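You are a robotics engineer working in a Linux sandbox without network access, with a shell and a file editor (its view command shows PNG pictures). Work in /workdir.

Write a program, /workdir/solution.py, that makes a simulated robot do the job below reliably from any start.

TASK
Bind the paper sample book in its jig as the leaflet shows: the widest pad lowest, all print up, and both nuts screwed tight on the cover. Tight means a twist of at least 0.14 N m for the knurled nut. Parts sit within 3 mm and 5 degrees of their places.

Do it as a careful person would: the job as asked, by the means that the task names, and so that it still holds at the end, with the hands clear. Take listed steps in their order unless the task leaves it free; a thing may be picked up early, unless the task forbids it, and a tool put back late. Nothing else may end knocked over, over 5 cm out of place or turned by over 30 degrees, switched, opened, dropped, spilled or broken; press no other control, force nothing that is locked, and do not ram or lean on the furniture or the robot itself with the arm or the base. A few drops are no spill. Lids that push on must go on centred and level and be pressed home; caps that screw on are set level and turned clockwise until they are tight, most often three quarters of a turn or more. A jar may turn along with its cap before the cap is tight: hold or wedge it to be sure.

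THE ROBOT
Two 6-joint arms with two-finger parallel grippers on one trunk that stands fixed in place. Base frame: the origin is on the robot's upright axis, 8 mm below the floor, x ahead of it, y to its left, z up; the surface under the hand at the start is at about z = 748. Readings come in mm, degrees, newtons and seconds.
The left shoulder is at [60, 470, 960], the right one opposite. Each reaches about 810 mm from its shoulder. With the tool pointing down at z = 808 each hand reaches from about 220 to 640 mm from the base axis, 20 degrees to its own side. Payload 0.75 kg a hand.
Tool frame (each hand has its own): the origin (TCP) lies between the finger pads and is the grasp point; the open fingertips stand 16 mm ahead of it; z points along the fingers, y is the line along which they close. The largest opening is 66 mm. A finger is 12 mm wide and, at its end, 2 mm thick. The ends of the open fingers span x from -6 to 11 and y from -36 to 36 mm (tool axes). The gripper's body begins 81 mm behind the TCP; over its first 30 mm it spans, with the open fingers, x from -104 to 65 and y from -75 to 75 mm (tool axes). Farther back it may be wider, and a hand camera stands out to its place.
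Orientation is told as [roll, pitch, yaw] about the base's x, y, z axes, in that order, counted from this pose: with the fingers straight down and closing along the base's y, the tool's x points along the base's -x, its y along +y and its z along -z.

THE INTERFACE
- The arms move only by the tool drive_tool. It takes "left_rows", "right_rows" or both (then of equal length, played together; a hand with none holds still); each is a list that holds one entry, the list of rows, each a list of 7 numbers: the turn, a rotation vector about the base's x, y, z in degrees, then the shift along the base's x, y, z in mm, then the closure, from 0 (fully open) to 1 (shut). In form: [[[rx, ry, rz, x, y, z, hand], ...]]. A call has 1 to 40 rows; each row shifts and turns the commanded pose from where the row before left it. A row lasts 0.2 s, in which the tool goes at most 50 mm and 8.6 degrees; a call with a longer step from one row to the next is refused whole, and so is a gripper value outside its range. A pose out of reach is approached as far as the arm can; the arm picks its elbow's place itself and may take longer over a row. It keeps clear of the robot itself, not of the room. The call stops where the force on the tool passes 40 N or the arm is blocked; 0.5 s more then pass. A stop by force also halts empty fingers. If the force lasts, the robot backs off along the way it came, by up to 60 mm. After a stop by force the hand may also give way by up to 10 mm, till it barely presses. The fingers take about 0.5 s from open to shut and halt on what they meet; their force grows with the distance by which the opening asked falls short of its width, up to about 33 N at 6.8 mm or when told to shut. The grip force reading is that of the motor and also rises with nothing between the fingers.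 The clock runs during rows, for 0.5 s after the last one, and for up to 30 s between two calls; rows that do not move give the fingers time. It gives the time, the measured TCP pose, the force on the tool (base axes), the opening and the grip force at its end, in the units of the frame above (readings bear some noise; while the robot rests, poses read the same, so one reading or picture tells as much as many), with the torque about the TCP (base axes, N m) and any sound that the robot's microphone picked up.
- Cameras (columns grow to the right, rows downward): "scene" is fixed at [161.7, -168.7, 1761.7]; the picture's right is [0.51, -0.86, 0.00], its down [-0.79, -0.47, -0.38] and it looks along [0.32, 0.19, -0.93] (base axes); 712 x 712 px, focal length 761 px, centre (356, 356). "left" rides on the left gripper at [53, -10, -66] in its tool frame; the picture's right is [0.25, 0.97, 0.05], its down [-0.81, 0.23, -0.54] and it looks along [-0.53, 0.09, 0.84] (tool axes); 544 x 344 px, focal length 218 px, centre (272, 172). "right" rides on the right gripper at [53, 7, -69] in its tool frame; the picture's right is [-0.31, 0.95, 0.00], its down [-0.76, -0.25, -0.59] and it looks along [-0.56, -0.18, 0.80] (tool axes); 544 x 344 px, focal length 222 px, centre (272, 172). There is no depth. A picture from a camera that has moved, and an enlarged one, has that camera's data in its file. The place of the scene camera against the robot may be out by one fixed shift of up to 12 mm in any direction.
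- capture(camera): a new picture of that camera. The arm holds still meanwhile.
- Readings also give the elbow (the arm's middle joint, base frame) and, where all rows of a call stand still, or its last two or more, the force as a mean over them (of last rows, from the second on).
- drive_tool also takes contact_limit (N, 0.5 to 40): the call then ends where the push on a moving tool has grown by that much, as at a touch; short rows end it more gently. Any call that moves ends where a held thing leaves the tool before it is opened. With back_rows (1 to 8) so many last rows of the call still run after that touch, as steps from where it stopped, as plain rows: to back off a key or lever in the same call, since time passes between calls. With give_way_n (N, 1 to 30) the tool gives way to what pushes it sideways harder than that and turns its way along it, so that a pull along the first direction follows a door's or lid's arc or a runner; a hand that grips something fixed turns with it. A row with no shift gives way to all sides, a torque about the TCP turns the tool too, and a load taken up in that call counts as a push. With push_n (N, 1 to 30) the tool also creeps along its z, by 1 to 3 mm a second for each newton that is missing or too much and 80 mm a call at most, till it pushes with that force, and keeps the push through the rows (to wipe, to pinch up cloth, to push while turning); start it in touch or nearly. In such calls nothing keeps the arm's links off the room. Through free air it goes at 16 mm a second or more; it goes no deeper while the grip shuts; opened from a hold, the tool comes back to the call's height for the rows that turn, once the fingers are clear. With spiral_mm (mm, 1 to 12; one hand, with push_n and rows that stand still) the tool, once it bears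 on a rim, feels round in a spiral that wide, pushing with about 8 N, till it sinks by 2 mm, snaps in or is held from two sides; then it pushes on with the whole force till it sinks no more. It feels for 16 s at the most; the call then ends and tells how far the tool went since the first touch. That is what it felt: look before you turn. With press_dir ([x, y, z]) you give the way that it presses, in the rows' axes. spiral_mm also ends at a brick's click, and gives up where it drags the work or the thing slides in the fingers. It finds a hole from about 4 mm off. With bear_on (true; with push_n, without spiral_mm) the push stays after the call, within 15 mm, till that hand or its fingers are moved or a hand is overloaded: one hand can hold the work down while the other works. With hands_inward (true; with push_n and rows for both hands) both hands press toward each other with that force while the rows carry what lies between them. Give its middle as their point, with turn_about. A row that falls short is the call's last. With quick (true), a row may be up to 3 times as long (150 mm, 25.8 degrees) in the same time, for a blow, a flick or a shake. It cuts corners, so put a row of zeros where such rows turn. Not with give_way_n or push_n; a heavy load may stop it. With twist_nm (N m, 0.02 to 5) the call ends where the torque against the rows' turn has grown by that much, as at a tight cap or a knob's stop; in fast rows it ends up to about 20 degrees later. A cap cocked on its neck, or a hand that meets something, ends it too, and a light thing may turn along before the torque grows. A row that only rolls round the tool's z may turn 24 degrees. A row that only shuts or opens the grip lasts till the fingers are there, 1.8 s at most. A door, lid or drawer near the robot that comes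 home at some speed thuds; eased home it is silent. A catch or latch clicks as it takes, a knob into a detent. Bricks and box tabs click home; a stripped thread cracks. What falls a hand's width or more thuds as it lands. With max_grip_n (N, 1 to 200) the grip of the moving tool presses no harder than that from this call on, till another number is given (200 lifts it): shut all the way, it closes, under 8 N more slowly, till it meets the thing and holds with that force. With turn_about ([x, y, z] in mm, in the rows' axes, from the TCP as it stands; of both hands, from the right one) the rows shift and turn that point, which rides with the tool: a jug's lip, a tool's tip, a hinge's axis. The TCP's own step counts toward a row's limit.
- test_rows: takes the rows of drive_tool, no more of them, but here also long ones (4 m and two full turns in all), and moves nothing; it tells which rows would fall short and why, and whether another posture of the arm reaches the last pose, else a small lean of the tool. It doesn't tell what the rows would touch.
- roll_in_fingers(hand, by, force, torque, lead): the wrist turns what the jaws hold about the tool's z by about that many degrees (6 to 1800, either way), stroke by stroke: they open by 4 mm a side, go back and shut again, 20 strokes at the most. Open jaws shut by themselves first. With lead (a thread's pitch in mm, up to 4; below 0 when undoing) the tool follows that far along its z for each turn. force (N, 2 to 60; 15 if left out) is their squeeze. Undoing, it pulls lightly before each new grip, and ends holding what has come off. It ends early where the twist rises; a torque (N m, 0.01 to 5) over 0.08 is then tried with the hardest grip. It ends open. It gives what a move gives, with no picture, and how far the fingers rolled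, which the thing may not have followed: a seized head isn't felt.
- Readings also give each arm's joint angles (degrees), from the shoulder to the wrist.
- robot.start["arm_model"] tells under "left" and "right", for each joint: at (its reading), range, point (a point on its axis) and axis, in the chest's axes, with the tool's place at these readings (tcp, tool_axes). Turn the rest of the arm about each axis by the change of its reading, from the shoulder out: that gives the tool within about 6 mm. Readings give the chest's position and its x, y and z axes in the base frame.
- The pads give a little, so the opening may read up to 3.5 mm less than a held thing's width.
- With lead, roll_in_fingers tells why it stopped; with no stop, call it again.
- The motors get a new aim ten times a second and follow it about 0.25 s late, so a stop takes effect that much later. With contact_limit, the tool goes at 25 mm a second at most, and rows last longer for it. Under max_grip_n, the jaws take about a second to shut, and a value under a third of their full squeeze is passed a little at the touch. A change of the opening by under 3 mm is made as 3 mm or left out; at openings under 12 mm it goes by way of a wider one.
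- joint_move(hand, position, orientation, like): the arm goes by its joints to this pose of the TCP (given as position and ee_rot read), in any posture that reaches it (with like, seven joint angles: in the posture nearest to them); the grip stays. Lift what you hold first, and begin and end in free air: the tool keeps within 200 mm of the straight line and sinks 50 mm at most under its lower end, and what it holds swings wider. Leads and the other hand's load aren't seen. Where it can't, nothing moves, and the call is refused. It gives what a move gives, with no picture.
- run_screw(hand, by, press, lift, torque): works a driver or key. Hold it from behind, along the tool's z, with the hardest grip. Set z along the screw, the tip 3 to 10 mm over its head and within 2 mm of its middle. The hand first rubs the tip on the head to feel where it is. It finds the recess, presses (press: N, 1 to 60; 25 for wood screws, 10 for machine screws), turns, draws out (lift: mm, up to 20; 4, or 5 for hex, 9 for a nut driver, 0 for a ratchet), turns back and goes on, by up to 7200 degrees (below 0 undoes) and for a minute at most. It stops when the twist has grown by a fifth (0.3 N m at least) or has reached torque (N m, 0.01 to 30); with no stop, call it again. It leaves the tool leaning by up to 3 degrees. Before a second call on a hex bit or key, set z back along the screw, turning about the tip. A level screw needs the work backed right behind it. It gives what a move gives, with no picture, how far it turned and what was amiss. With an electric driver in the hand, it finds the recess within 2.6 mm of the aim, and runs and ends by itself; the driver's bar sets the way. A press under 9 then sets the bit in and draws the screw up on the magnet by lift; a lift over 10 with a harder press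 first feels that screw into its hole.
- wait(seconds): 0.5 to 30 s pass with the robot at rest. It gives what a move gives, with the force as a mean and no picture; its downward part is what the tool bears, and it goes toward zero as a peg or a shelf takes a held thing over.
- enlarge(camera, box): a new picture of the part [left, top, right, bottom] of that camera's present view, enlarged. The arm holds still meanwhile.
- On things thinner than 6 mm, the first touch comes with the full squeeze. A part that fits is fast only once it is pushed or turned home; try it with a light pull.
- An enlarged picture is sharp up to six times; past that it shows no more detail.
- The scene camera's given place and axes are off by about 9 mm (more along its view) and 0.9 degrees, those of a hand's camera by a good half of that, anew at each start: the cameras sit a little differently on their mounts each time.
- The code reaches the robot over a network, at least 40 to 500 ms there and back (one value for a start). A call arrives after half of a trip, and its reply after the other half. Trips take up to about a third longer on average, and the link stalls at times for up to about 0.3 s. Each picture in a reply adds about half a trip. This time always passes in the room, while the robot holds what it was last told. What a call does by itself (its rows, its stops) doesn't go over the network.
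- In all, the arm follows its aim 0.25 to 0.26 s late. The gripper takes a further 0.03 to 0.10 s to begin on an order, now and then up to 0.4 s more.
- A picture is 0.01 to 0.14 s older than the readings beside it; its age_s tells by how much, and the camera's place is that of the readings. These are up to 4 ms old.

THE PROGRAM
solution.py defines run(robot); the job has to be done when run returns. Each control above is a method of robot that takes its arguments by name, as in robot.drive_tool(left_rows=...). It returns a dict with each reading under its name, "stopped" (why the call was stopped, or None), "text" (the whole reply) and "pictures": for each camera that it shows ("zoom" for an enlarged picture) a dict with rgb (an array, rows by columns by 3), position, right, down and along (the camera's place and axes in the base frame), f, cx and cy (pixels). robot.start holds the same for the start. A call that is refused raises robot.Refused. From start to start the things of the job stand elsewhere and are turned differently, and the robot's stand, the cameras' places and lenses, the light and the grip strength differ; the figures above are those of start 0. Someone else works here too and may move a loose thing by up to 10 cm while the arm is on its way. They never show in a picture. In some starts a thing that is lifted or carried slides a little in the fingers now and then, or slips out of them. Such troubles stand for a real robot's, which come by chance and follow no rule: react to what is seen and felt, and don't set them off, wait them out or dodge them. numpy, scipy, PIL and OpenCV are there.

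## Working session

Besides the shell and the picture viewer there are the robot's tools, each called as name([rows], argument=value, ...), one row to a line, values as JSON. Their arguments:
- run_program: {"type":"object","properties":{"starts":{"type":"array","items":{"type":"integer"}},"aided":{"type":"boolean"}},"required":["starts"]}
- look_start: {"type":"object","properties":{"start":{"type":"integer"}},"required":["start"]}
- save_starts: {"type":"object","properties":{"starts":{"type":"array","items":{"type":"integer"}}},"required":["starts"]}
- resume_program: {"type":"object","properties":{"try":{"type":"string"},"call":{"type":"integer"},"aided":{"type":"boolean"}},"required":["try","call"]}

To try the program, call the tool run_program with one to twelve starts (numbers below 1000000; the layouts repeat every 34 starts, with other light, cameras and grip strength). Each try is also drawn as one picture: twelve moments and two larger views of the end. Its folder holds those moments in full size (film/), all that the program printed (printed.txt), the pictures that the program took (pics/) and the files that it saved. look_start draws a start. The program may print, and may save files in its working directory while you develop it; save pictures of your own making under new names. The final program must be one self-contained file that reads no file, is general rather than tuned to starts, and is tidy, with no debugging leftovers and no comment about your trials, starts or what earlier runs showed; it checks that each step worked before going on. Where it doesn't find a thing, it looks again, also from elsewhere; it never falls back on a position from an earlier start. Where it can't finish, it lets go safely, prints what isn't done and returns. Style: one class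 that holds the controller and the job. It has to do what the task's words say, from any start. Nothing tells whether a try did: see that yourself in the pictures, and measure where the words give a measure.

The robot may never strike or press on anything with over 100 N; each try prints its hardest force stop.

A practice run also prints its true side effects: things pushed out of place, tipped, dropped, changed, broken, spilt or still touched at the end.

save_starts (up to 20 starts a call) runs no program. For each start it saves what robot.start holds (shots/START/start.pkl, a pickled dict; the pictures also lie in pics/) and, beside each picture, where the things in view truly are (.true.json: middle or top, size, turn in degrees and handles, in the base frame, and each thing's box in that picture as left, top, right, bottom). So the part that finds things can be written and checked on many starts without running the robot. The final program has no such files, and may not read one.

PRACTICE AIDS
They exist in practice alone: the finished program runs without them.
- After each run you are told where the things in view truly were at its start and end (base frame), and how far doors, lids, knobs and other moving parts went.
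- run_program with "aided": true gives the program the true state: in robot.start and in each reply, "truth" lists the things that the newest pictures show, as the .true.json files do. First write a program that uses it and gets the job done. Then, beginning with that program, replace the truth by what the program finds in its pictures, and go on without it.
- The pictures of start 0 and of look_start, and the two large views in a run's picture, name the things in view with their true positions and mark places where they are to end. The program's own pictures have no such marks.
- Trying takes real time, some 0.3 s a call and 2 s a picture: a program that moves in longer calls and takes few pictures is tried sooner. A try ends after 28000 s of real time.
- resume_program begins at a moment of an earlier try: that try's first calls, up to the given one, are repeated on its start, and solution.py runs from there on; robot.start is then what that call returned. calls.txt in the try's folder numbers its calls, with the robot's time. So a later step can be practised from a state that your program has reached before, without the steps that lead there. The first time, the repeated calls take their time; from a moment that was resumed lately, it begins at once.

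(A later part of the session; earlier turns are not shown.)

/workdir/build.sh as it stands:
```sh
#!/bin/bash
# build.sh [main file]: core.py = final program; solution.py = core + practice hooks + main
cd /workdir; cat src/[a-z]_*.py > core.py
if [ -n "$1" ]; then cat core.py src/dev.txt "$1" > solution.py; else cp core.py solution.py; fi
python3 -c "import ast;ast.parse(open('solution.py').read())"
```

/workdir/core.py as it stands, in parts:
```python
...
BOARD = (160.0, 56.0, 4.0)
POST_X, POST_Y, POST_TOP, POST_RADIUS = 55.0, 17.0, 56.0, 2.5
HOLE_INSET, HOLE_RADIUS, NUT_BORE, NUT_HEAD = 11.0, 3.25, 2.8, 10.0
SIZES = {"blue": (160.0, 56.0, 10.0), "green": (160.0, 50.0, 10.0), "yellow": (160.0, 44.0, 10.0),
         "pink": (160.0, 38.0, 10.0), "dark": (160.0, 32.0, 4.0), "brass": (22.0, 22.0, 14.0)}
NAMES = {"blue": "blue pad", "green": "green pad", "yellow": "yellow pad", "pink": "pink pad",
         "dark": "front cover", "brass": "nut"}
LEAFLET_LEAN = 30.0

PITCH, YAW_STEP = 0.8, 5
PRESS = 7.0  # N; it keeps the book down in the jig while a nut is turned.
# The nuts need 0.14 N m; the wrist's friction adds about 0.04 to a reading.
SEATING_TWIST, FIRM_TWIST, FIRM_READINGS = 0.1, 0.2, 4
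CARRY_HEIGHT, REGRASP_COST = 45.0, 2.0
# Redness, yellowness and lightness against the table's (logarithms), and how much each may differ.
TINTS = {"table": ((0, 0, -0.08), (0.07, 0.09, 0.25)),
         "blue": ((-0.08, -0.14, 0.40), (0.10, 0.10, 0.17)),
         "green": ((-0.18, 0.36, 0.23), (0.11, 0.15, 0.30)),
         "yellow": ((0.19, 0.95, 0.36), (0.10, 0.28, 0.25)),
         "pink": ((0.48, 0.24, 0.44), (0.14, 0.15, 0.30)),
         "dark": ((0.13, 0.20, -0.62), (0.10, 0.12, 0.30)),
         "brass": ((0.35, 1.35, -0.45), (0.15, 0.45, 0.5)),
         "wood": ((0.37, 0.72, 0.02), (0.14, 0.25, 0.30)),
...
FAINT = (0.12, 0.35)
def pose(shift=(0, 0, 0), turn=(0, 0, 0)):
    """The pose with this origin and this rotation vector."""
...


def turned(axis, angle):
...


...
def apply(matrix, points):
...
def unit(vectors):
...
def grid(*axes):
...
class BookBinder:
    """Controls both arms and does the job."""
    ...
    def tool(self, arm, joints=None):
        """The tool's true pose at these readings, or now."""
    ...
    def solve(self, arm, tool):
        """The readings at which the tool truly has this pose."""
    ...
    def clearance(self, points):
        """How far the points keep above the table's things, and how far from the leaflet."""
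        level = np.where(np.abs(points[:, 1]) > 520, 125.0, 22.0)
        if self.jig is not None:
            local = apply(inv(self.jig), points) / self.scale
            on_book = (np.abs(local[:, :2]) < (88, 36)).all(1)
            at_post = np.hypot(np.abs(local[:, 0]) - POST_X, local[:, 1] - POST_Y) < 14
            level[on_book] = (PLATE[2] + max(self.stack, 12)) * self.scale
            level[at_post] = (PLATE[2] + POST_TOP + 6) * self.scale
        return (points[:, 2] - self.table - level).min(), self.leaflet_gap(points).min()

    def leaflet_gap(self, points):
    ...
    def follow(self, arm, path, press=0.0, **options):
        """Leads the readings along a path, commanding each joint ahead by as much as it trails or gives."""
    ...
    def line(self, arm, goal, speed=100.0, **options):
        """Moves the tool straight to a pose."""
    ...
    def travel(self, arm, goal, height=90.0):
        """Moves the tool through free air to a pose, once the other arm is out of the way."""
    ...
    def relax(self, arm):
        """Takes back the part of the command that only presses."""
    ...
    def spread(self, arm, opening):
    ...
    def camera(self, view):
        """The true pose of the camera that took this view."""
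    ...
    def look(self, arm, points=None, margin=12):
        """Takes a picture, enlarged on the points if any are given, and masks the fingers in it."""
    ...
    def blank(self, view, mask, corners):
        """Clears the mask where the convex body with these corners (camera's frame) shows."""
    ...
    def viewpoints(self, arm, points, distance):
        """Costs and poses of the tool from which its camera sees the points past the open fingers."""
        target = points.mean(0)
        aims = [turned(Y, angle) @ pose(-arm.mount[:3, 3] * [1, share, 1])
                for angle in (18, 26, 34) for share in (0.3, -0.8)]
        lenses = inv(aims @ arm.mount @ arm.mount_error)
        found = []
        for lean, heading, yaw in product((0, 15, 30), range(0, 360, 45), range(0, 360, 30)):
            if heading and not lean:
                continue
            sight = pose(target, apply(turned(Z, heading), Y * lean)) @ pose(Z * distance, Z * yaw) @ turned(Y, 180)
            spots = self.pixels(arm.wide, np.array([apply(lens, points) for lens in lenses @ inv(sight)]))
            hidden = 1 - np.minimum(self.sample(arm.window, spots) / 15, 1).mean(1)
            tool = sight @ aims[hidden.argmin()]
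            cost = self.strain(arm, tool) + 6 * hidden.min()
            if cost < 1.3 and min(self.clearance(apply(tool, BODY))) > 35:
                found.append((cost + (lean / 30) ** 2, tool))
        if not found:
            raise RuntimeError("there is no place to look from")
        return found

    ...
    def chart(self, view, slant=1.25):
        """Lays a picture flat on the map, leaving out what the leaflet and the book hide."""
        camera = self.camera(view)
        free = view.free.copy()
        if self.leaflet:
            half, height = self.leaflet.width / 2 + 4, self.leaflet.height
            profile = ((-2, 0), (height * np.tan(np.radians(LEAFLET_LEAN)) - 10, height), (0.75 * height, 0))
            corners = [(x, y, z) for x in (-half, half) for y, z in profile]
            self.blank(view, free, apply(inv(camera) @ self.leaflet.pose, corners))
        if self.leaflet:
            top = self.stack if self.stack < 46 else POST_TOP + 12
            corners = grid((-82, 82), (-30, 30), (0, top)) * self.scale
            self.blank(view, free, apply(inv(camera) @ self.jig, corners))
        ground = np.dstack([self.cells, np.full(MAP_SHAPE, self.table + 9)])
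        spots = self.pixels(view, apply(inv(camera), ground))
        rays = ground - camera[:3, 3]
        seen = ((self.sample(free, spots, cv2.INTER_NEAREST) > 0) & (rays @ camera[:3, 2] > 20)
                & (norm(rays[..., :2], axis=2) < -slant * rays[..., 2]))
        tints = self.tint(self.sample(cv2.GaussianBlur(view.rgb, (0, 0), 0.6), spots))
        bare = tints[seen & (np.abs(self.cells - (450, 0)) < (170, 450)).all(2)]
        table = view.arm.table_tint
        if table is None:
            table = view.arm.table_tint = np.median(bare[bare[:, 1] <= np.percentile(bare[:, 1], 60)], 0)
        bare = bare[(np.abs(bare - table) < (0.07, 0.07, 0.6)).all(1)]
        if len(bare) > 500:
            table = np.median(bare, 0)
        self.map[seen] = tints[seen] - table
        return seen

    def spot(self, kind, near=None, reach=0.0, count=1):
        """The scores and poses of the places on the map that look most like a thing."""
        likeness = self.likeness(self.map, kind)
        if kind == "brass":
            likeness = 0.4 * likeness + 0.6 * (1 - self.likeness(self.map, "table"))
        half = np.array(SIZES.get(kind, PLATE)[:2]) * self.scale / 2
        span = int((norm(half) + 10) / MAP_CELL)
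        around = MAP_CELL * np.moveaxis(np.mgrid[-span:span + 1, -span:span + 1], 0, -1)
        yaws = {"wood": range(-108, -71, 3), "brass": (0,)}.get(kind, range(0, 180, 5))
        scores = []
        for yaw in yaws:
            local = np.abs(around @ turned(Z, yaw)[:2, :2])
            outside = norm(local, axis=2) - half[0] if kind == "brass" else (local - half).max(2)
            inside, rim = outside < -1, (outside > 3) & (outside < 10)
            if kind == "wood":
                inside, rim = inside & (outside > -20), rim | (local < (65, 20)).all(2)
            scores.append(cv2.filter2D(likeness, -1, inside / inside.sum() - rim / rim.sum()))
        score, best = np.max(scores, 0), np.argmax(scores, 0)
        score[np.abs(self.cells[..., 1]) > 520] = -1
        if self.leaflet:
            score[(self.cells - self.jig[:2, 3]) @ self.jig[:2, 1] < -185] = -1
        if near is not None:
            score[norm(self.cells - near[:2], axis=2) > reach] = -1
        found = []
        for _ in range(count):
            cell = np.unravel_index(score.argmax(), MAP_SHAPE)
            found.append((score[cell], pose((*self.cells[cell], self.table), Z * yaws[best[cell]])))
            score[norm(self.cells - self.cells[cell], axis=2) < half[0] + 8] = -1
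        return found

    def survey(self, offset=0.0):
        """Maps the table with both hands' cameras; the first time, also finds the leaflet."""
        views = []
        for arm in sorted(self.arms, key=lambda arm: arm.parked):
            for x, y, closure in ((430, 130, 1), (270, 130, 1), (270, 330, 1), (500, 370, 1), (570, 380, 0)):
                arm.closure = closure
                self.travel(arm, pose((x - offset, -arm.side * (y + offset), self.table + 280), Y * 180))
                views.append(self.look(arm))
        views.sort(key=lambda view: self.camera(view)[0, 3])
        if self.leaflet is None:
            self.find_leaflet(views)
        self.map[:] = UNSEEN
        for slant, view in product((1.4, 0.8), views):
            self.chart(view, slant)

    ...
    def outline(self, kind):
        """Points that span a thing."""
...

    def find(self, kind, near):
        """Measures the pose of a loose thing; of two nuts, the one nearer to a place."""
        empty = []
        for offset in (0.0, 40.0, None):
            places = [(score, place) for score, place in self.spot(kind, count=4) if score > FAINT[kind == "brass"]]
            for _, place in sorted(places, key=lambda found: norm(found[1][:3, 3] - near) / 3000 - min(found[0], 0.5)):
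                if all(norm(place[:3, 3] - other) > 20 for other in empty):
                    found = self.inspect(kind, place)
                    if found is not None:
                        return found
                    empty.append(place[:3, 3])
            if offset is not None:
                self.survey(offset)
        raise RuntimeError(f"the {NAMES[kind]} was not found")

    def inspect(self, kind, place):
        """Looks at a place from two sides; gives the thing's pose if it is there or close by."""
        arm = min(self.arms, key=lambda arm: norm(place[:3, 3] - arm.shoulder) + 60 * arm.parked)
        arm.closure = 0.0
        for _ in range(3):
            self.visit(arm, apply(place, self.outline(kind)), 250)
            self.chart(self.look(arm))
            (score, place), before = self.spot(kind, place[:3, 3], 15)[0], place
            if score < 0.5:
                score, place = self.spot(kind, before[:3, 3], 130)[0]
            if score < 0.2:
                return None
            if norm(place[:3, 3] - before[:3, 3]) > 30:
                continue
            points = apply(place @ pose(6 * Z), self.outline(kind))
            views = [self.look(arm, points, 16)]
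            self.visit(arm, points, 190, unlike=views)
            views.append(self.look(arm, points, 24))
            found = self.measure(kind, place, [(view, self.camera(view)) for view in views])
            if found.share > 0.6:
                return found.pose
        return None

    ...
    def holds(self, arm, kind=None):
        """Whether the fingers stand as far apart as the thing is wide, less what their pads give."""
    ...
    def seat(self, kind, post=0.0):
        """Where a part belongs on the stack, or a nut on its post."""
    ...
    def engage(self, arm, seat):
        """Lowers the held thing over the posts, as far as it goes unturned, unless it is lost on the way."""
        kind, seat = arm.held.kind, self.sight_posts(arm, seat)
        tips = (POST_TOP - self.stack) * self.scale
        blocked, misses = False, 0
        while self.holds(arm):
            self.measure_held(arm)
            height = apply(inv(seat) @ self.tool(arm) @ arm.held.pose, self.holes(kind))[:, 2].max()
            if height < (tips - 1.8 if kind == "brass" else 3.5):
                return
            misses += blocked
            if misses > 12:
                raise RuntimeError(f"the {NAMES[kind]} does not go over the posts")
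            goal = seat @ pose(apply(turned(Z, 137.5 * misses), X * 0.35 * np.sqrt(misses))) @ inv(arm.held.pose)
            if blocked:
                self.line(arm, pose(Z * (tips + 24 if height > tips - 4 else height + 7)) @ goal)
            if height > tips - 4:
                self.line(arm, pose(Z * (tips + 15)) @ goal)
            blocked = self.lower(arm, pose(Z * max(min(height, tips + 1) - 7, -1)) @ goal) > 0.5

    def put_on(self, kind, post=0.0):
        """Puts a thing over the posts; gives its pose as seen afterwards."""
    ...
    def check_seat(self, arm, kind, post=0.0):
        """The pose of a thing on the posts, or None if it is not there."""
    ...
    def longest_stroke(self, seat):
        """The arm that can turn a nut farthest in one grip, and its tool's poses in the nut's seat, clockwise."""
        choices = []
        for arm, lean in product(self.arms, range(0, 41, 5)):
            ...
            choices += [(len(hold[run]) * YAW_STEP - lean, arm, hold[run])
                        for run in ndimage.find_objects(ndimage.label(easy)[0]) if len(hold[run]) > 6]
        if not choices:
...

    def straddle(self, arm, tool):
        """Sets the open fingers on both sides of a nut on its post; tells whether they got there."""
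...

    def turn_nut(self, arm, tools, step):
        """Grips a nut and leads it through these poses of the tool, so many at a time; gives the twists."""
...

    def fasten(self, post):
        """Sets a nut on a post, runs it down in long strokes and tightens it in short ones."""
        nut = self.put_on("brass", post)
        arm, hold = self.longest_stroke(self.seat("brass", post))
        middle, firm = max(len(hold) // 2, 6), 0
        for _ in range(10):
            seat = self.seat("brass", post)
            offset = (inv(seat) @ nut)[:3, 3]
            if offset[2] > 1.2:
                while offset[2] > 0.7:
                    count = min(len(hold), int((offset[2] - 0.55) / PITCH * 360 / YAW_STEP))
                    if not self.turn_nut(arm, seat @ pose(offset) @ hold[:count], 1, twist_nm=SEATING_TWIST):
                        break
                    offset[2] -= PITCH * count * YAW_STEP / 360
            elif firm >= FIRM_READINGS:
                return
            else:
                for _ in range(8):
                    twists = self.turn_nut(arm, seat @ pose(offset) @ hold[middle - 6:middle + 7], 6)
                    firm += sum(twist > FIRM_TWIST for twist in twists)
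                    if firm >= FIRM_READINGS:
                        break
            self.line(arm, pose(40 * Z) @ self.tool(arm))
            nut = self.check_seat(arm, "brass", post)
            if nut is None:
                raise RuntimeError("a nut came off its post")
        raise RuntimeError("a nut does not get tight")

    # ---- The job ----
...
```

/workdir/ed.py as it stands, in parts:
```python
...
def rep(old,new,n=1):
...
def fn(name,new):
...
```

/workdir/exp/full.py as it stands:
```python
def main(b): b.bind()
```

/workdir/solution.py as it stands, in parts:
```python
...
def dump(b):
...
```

```bash
cd /workdir && grep -v " fit " $(./L)/log.txt | cut -c1-300
```

```text
[1157 2109s] SEAT brass [-0.34  0.96  0.03 -0.86 -0.02  0.01]
[1157 2109s] dz 0 dir 1
[1190 2142s] -0|0.21|20.4|156 -1|0.17|20.4|156 -1|0.15|20.4|155 -1|0.05|20.4|155 -1|0.10|20.2|155 -1|0.16|20.0|155 -1|0.22|20.2|153 -2|0.23|20.4|150 -2|0.20|20.4|150 -2|0.11|20.4|150 -2|0.10|20.4|150 -2|0.09|20.2|150
[1190 2142s] dz -4.5 dir 1
[1223 2173s] -0|0.19|20.0|150 -1|0.26|20.4|150 -1|0.19|20.4|149 -1|0.12|20.4|149 -1|0.10|20.4|149 -2|0.06|20.2|149 -3|0.14|20.0|149 -3|0.09|20.0|145 -3|0.03|20.0|140 -3|0.08|20.0|135 -3|0.06|20.0|130 -3|0.14|20.0|126
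[1223 2173s] dz -4.5 dir 1
[1255 2203s] -2|0.18|20.4|126 -2|0.16|20.4|126 -3|0.13|20.4|126 -3|0.12|20.4|123 -3|0.08|20.4|120 -3|0.09|20.4|115 -3|0.02|20.2|113 -3|0.13|20.2|110 -3|0.05|20.2|105 -3|0.12|20.2|100 -3|0.10|20.2|96 -3|0.10|20.2|91
[1255 2203s] dz 0 dir 1
[1287 2232s] -2|0.24|20.2|92 -3|0.20|20.4|92 -4|0.16|20.4|92 -4|0.08|20.4|92 -4|0.04|20.4|92 -4|0.16|20.2|91 -4|0.21|20.2|91 -4|0.15|20.4|91 -4|0.19|20.4|91 -4|0.14|20.4|91 -5|0.08|20.4|91 -5|0.14|20.2|91
[1287 2232s] dz 0 dir -1
[1325 2270s] -2|-0.20|20.2|92 -2|-0.18|20.4|92 -2|-0.14|20.4|93 -3|-0.06|20.4|93 -3|-0.07|20.4|93 -3|-0.17|20.0|93 -3|-0.23|20.2|93 -4|-0.21|20.4|94 -4|-0.20|20.4|94 -4|-0.08|20.4|94 -4|-0.11|20.4|94 -4|-0.12|20.2|95
[1325 2270s] dz 0 dir -1
[1363 2308s] -1|-0.15|20.0|95 -2|-0.17|20.4|95 -2|-0.15|20.4|95 -3|-0.12|20.4|95 -3|-0.09|20.4|95 -3|-0.14|20.2|95 -3|-0.17|20.0|96 -3|-0.23|20.2|96 -3|-0.20|20.4|97 -4|-0.13|20.4|97 -4|-0.09|20.4|97 -4|-0.05|20.2|97
[1363 2308s] dz 0 dir -1
[1395 2338s] -3|-0.11|20.0|97 -3|-0.26|20.2|97 -3|-0.21|20.4|98 -3|-0.18|20.4|98 -4|-0.06|20.4|98 -4|-0.05|20.4|98 -4|-0.14|20.0|98 -4|-0.15|20.2|99 -4|-0.21|20.4|99 -4|-0.16|20.4|99 -4|-0.12|20.4|99 -4|-0.11|20.4|100
[1395 2338s] end cpu 4
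```

```bash
cd /workdir
python3 - <<'E'
from ed import *
rep('PRESS = 7.0','PRESS = 4.5')
rep('''# The nuts need 0.14 N m; the wrist's friction adds about 0.04 to a reading.
SEATING_TWIST, FIRM_TWIST, FIRM_READINGS = 0.1, 0.2, 4''','''# The nuts need 0.14 N m; the wrist's friction adds about 0.03 to a reading.
SEATING_TWIST, FIRM_TWIST, FIRM_READINGS = 0.11, 0.185, 6''')
fn('turn_nut','''
    def turn_nut(self, arm, tools, step, limit=np.inf):
        """Grips a nut and leads it through these poses of the tool, so many at a time; gives the twists.

        It ends early where the twist passes the limit or the fingers slide off their place.
        """
        if not self.straddle(arm, tools[0]):
            return []
        opening, twists = arm.opening, []
        self.spread(arm, 0)
        shift = Z * (self.tool(arm) - tools[0])[2, 3]
        for part in np.split(tools, range(step + 1, len(tools), step)) if self.holds(arm, "brass") else ():
            free = self.follow(arm, [self.solve(arm, pose(shift) @ tool) for tool in part], PRESS)
            twists.append(-arm.torque / part[-1][2, 2])
            drift = (self.tool(arm) - part[-1])[:3, 3]
            shift[:2] -= drift[:2] / 2
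            if not (free and twists[-1] < limit and norm(drift[:2]) < 4.5 and -7 < drift[2] < shift[2] + 2.5
                    and self.holds(arm, "brass")):
                break
        self.relax(arm)
        self.spread(arm, opening)
        return twists
''')
fn('fasten','''
    def fasten(self, post):
        """Sets a nut on a post, runs it down in long strokes and tightens it in short ones."""
        nut = self.put_on("brass", post)
        arm, hold = self.longest_stroke(self.seat("brass", post))
        short, twists, firm = hold[min(len(hold) // 2 - 1, len(hold) - 10):][:10], [], 0
        for _ in range(14):
            place = self.seat("brass", post)
            place[:3, 3], height = nut[:3, 3], nut[2, 3] - place[2, 3]
            if firm >= FIRM_READINGS and height < 1.5:
                return
            for _ in range(5):
                if max(twists, default=0) > SEATING_TWIST:
                    twists = self.turn_nut(arm, place @ short, 1)
                    firm += sum(twist > FIRM_TWIST for twist in twists) * (height < 1.5)
                else:
                    step = 9 if height > 1.3 else 3
                    twists = self.turn_nut(arm, place @ hold, step, SEATING_TWIST)
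                    down = np.clip(height, 0, PITCH * min(len(twists) * step, len(hold)) * YAW_STEP / 360)
                    place, height = pose(-Z * down) @ place, height - down
                if not twists or firm >= FIRM_READINGS:
                    break
            self.line(arm, pose(40 * Z) @ self.tool(arm))
            nut = self.check_seat(arm, "brass", post)
            if nut is None:
                raise RuntimeError("a nut is no longer in its place")
        raise RuntimeError("a nut does not get tight")
''')
rep("if len(hold[run]) > 6]","if len(hold[run]) >= 10]")
# wall
rep('LEAFLET_LEAN = 30.0','''LEAFLET_LEAN = 30.0
# How far the table reaches before the jig, and how near the wall may be behind it.
TABLE_FRONT, WALL = 195.0, 338.0''')
rep('''and how far from the leaflet."""''','''and how far from the leaflet and the wall."""''')
rep('self.leaflet_gap(','self.back_gap(',2)
fn('leaflet_gap','''
    def back_gap(self, points):
        if self.leaflet is None:
            return 545 + 0.55 * (points[:, 2] - self.table) - points[:, 0]
        across, back, up = apply(inv(self.leaflet.pose), points).T
        lean = np.radians(LEAFLET_LEAN)
        gap = np.max([np.abs(across) - self.leaflet.width / 2, up - self.leaflet.height,
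                      up * np.sin(lean) - back * np.cos(lean)], 0)
        return np.minimum(gap, WALL - apply(inv(self.jig), points)[:, 1])
''')
rep('''            score[(self.cells - self.jig[:2, 3]) @ self.jig[:2, 1] < -185] = -1''',
'''            depth = (self.cells - self.jig[:2, 3]) @ self.jig[:2, 1]
            score[(depth < half[1] - 4 - TABLE_FRONT) | (depth > WALL - 35)] = -1''')
rep('''            likeness = 0.4 * likeness + 0.6 * (1 - self.likeness(self.map, "table"))''',
'''            glare = self.likeness(self.map, "white")
            likeness = (np.maximum(likeness, glare) + 1 - self.likeness(self.map, "table")) / 2''')
rep('''        if self.leaflet:
            top = self.stack if self.stack < 46 else POST_TOP + 12
            corners = grid((-82, 82), (-30, 30), (0, top)) * self.scale
            self.blank(view, free, apply(inv(camera) @ self.jig, corners))
''','''        if self.stack == COVER_TOP:
            corners = grid((-82, 82), (-30, 30), (0, POST_TOP + 12)) * self.scale
            self.blank(view, free, apply(inv(camera) @ self.jig, corners))
''')
rep('POST_X, POST_Y, POST_TOP, POST_RADIUS = 55.0, 17.0, 56.0, 2.5','POST_X, POST_Y, POST_TOP, POST_RADIUS, COVER_TOP = 55.0, 17.0, 56.0, 2.5, 48.0')
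rep('''        self.map[seen] = tints[seen] - table
''','''        tints -= table
        for _ in range(2):
            weight = (seen * self.likeness(tints, "table"))[..., None]
            shade = cv2.blur(cv2.blur(np.dstack([tints * weight, weight]), (75, 75)), (75, 75))
            tints -= shade[..., :3] / (shade[..., 3:] + 0.05)
        self.map[seen] = tints[seen]
''')
rep('''            for x, y, closure in ((430, 130, 1), (270, 130, 1), (270, 330, 1), (500, 370, 1), (570, 380, 0)):
                arm.closure = closure
                self.travel(arm, pose((x - offset, -arm.side * (y + offset), self.table + 280), Y * 180))''',
'''            for x, y, pitch, closure in ((430, 130, 0, 1), (250, 130, 12, 1), (250, 330, 12, 1),
                                         (500, 370, 0, 1), (570, 380, 0, 0)):
                arm.closure = closure
                self.travel(arm, pose((x - offset, -arm.side * (y + offset), self.table + 280), Y * (180 + pitch)))''')
rep('''        if not found:
            raise RuntimeError("there is no place to look from")
''','')
fn('visit','''
    def visit(self, arm, points, distance, unlike=()):
        """Brings the camera over the points, by a short way and from another side than these views, if it can."""
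        target = points.mean(0)
        sides = [unit(self.camera(view)[:3, 3] - target) for view in unlike]

        def cost(choice):
            side = unit((choice[1] @ arm.mount)[:3, 3] - target)
            return (choice[0] + norm(self.solve(arm, choice[1]) - arm.joints) / 100
                    + sum(8 * max(0, 0.45 - norm(side - other)) for other in sides))

        choices = self.viewpoints(arm, points, distance)
        return bool(choices) and self.travel(arm, min(choices, key=cost)[1])
''')
rep('''            self.visit(arm, apply(place, self.outline(kind)), 250)
            self.chart(self.look(arm))
            (score, place), before = self.spot(kind, place[:3, 3], 15)[0], place
            if score < 0.5:
                score, place = self.spot(kind, before[:3, 3], 130)[0]
            if score < 0.2:
                return None
''','''            if not self.visit(arm, apply(place, self.outline(kind)), 250):
                return None
            self.chart(self.look(arm))
            before, (here, around) = place, (self.spot(kind, place[:3, 3], reach)[0] for reach in (15, 130))
            score, place = around if here[0] < 0.7 * around[0] else here
            if score < FAINT[kind == "brass"]:
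                return None
''')
fn('find','''
    def find(self, kind, near):
        """Measures the pose of a loose thing; of two nuts, the one nearer to a place."""
        for offset in (0.0, 40.0, None):
            places = [(score, place) for score, place in self.spot(kind, count=4) if score > FAINT[kind == "brass"]]
            for _, place in sorted(places, key=lambda found: norm(found[1][:3, 3] - near) / 3000 - min(found[0], 0.7)):
                found = self.inspect(kind, place)
                if found is not None:
                    return found
            if offset is not None:
                self.survey(offset)
        raise RuntimeError(f"the {NAMES[kind]} was not found")
''')
rep('(tips - 1.8 if kind == "brass" else 3.5)','{"brass": tips - 1.8, "dark": 1.8 + misses / 5}.get(kind, 3.5)')
E
cat > exp/remap.py <<'E'
"""Rebuilds the first survey of recorded runs with the present code; prints tints at the true places."""
import sys,glob,pickle,json; sys.path.insert(0,'/workdir')
from core import *; from PIL import Image
np.set_printoptions(precision=2,suppress=True,linewidth=200)
def load(f):
    b=BookBinder.__new__(BookBinder); b.__dict__.update(pickle.load(open(f,'rb'))); return b
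def captures(run,b,lo=0,hi=10**9):
    R=pickle.load(open(run+'/rec.pkl','rb')); F=[(np.array(json.load(open(f[:-3]+'json'))['position']),f) for f in glob.glob(run+'/pics/*t.png')]; op={}
    for i,(n,k,r) in enumerate(R[:hi]):
        for h in('left','right'): op[h]=r.get(h+'_opening',op.get(h))
        if n=='capture' and i>=lo:
            arm=b.arms[k['camera']=='right']; p=r['pictures'][arm.name]; p['rgb']=np.array(Image.open(min(F,key=lambda f:norm(f[0]-p['position']))[1]).convert('RGB'))
            arm.opening=op[arm.name]; b.robot=Record(capture=lambda camera:r); yield i,b.look(arm),r.get('truth') or []
def kind_of(t,s):
    if t['name']=='sample pad': return min(list(SIZES)[:4],key=lambda k:abs(SIZES[k][1]*s-t['size'][1]))
    return {'front cover':'dark','knurled nut':'brass'}.get(t['name'])
if __name__=='__main__':
  D=[]
  for run in sys.argv[1:]:
    f=sorted(glob.glob(run+'/state*'))[0]; b=load(f)
    for i,v,T in captures(run,b,int(f[-8:-4])-22):
        seen=b.chart(v,1.0)
        for t in T:
            k=kind_of(t,b.scale)
            if not k or norm(np.array(t['centre'][:2])-b.jig[:2,3])<70: continue
            o=(np.abs((b.cells-t['centre'][:2])@turned(Z,t['yaw'])[:2,:2])-np.array(SIZES[k][:2])/2*b.scale).max(2)
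            if seen[o<10].mean()>.97: D.append((run[-7:],k,i,np.median(b.map[o<-3],0),b.cast,b.spot(k,np.array(t['centre']),12)[0][0]))
  pickle.dump(D,open('/tmp/tints.pkl','wb'))
  for k in SIZES:
    A=np.array([d[3]-d[4] for d in D if d[1]==k]); B=np.array([d[3] for d in D if d[1]==k]); S=sorted((round(float(d[5]),2),d[0],d[2]) for d in D if d[1]==k)
    print(k,len(A),'mid',np.median(A,0),'lo',np.percentile(A,2,0),'hi',np.percentile(A,98,0),'sd',A.std(0),'nocast',B.std(0),S[:3])
E
./build.sh exp/full.py; time python3 exp/remap.py runs/030_start*
```

```text
blue 18 mid [-0.08 -0.13  0.24] lo [-0.14 -0.17  0.15] hi [-0.04  0.03  0.36] sd [0.03 0.06 0.06] nocast [0.06 0.08 0.06] [(0.17, '_start4', 84), (0.45, '_start4', 62), (0.46, '_start5', 112)]
green 18 mid [-0.18  0.35  0.19] lo [-0.21  0.3   0.12] hi [-0.16  0.43  0.36] sd [0.01 0.04 0.08] nocast [0.03 0.06 0.08] [(0.88, '_start5', 188), (0.9, '_start2', 66), (0.91, '_start2', 118)]
yellow 14 mid [0.21 0.95 0.3 ] lo [0.13 0.81 0.16] hi [0.27 1.08 0.47] sd [0.04 0.09 0.08] nocast [0.04 0.11 0.08] [(0.77, '_start2', 116), (0.78, '_start2', 64), (0.87, '_start5', 73)]
pink 16 mid [0.45 0.23 0.34] lo [0.27 0.17 0.26] hi [0.53 0.28 0.44] sd [0.09 0.03 0.05] nocast [0.08 0.06 0.05] [(0.57, '_start4', 302), (0.58, '_start5', 59), (0.64, '_start4', 64)]
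dark 20 mid [ 0.11  0.17 -0.59] lo [ 0.08  0.14 -0.79] hi [ 0.14  0.19 -0.29] sd [0.02 0.02 0.16] nocast [0.03 0.05 0.16] [(0.65, 'start10', 328), (0.68, 'start10', 74), (0.69, '_start5', 59)]
brass 56 mid [ 0.32  1.04 -0.44] lo [ 0.14  0.23 -0.78] hi [0.44 1.41 0.44] sd [0.08 0.35 0.36] nocast [0.08 0.34 0.36] [(0.17, '_start6', 278), (0.59, '_start4', 548), (0.6, '_start4', 550)]
real	0m52.990s
user	0m50.524s
sys	0m2.051s
```

```bash
cd /workdir && python3 - <<'E'
from ed import *
rep('((0, 0, -0.08), (0.07, 0.09, 0.25))','((0, 0, -0.1), (0.07, 0.09, 0.22))')
rep('((-0.08, -0.14, 0.40), (0.10, 0.10, 0.17))','((-0.08, -0.11, 0.32), (0.11, 0.18, 0.16))')
rep('((0.48, 0.24, 0.44), (0.14, 0.15, 0.30))','((0.45, 0.24, 0.39), (0.16, 0.15, 0.30))')
rep('((0.35, 1.35, -0.45), (0.15, 0.45, 0.5))','((0.33, 1.25, -0.35), (0.15, 0.42, 0.6))')
E
./build.sh exp/full.py; cat exp/plans.py
```

```text
import sys; sys.path.insert(0,'/workdir')
from core import *; from truth import *
for s in range(34):
    T=truth(s)+(truth(s+34))
    if not T: continue
    b=BookBinder(Record(start=start(s))); bb=[t for t in T if t['name']=='back board'][0]; b.scale=bb['size'][0]/160; b.jig=b.board=pose((*bb['centre'][:2],bb['foot_top_z'][0]),Z*bb['yaw']); b.table=b.jig[2,3]-8*b.scale
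    L=[t for t in T if t['name']=='leaflet']
    b.leaflet=Record(pose=pose((*L[0]['centre'][:2],b.table),Z*L[0]['yaw'])@pose(-Y*L[0]['size'][1]/2),width=L[0]['size'][0],height=L[0]['size'][2]) if L else Record(pose=b.jig@pose((0,152,-8)),width=430,height=275)
    loc=(b.cells-b.jig[:2,3])@b.jig[:2,:2]; b.map[(loc[...,1]>-190)&(loc[...,1]<150)|(np.abs(loc[...,0])>280)&(loc[...,1]>0)]=0; b.map[(np.abs(loc)<(115,50)).all(2)]=1
    out=[]; seen=set()
    for t in T:
        if (t['name'],tuple(t['centre'])) in seen: continue
        seen.add((t['name'],tuple(t['centre'])))
        k={'front cover':'dark','knurled nut':'brass'}.get(t['name']) or (min(list(SIZES)[:4],key=lambda k:abs(SIZES[k][1]*b.scale-t['size'][1])) if t['name']=='sample pad' else None)
        if not k: continue
        place=pose(t['centre']-Z*t['size'][2]/2,Z*t['yaw']); b.stack=4+10*list(SIZES).index(k) if k!='brass' else 48
        seat=b.seat(k) if k!='brass' else b.board@pose(np.array([-55,17,48])*b.scale)
        try: p=b.plan(k,place,seat); out.append('%s %s %.1f%s'%(k[:2],p.take.arm.name[0],p.cost,'' if p.direct else '*'))
        except RuntimeError as e: out.append(k+' FAIL %s %s'%(t['centre'],t['yaw']))
    print(s,' | '.join(sorted(out)))
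```

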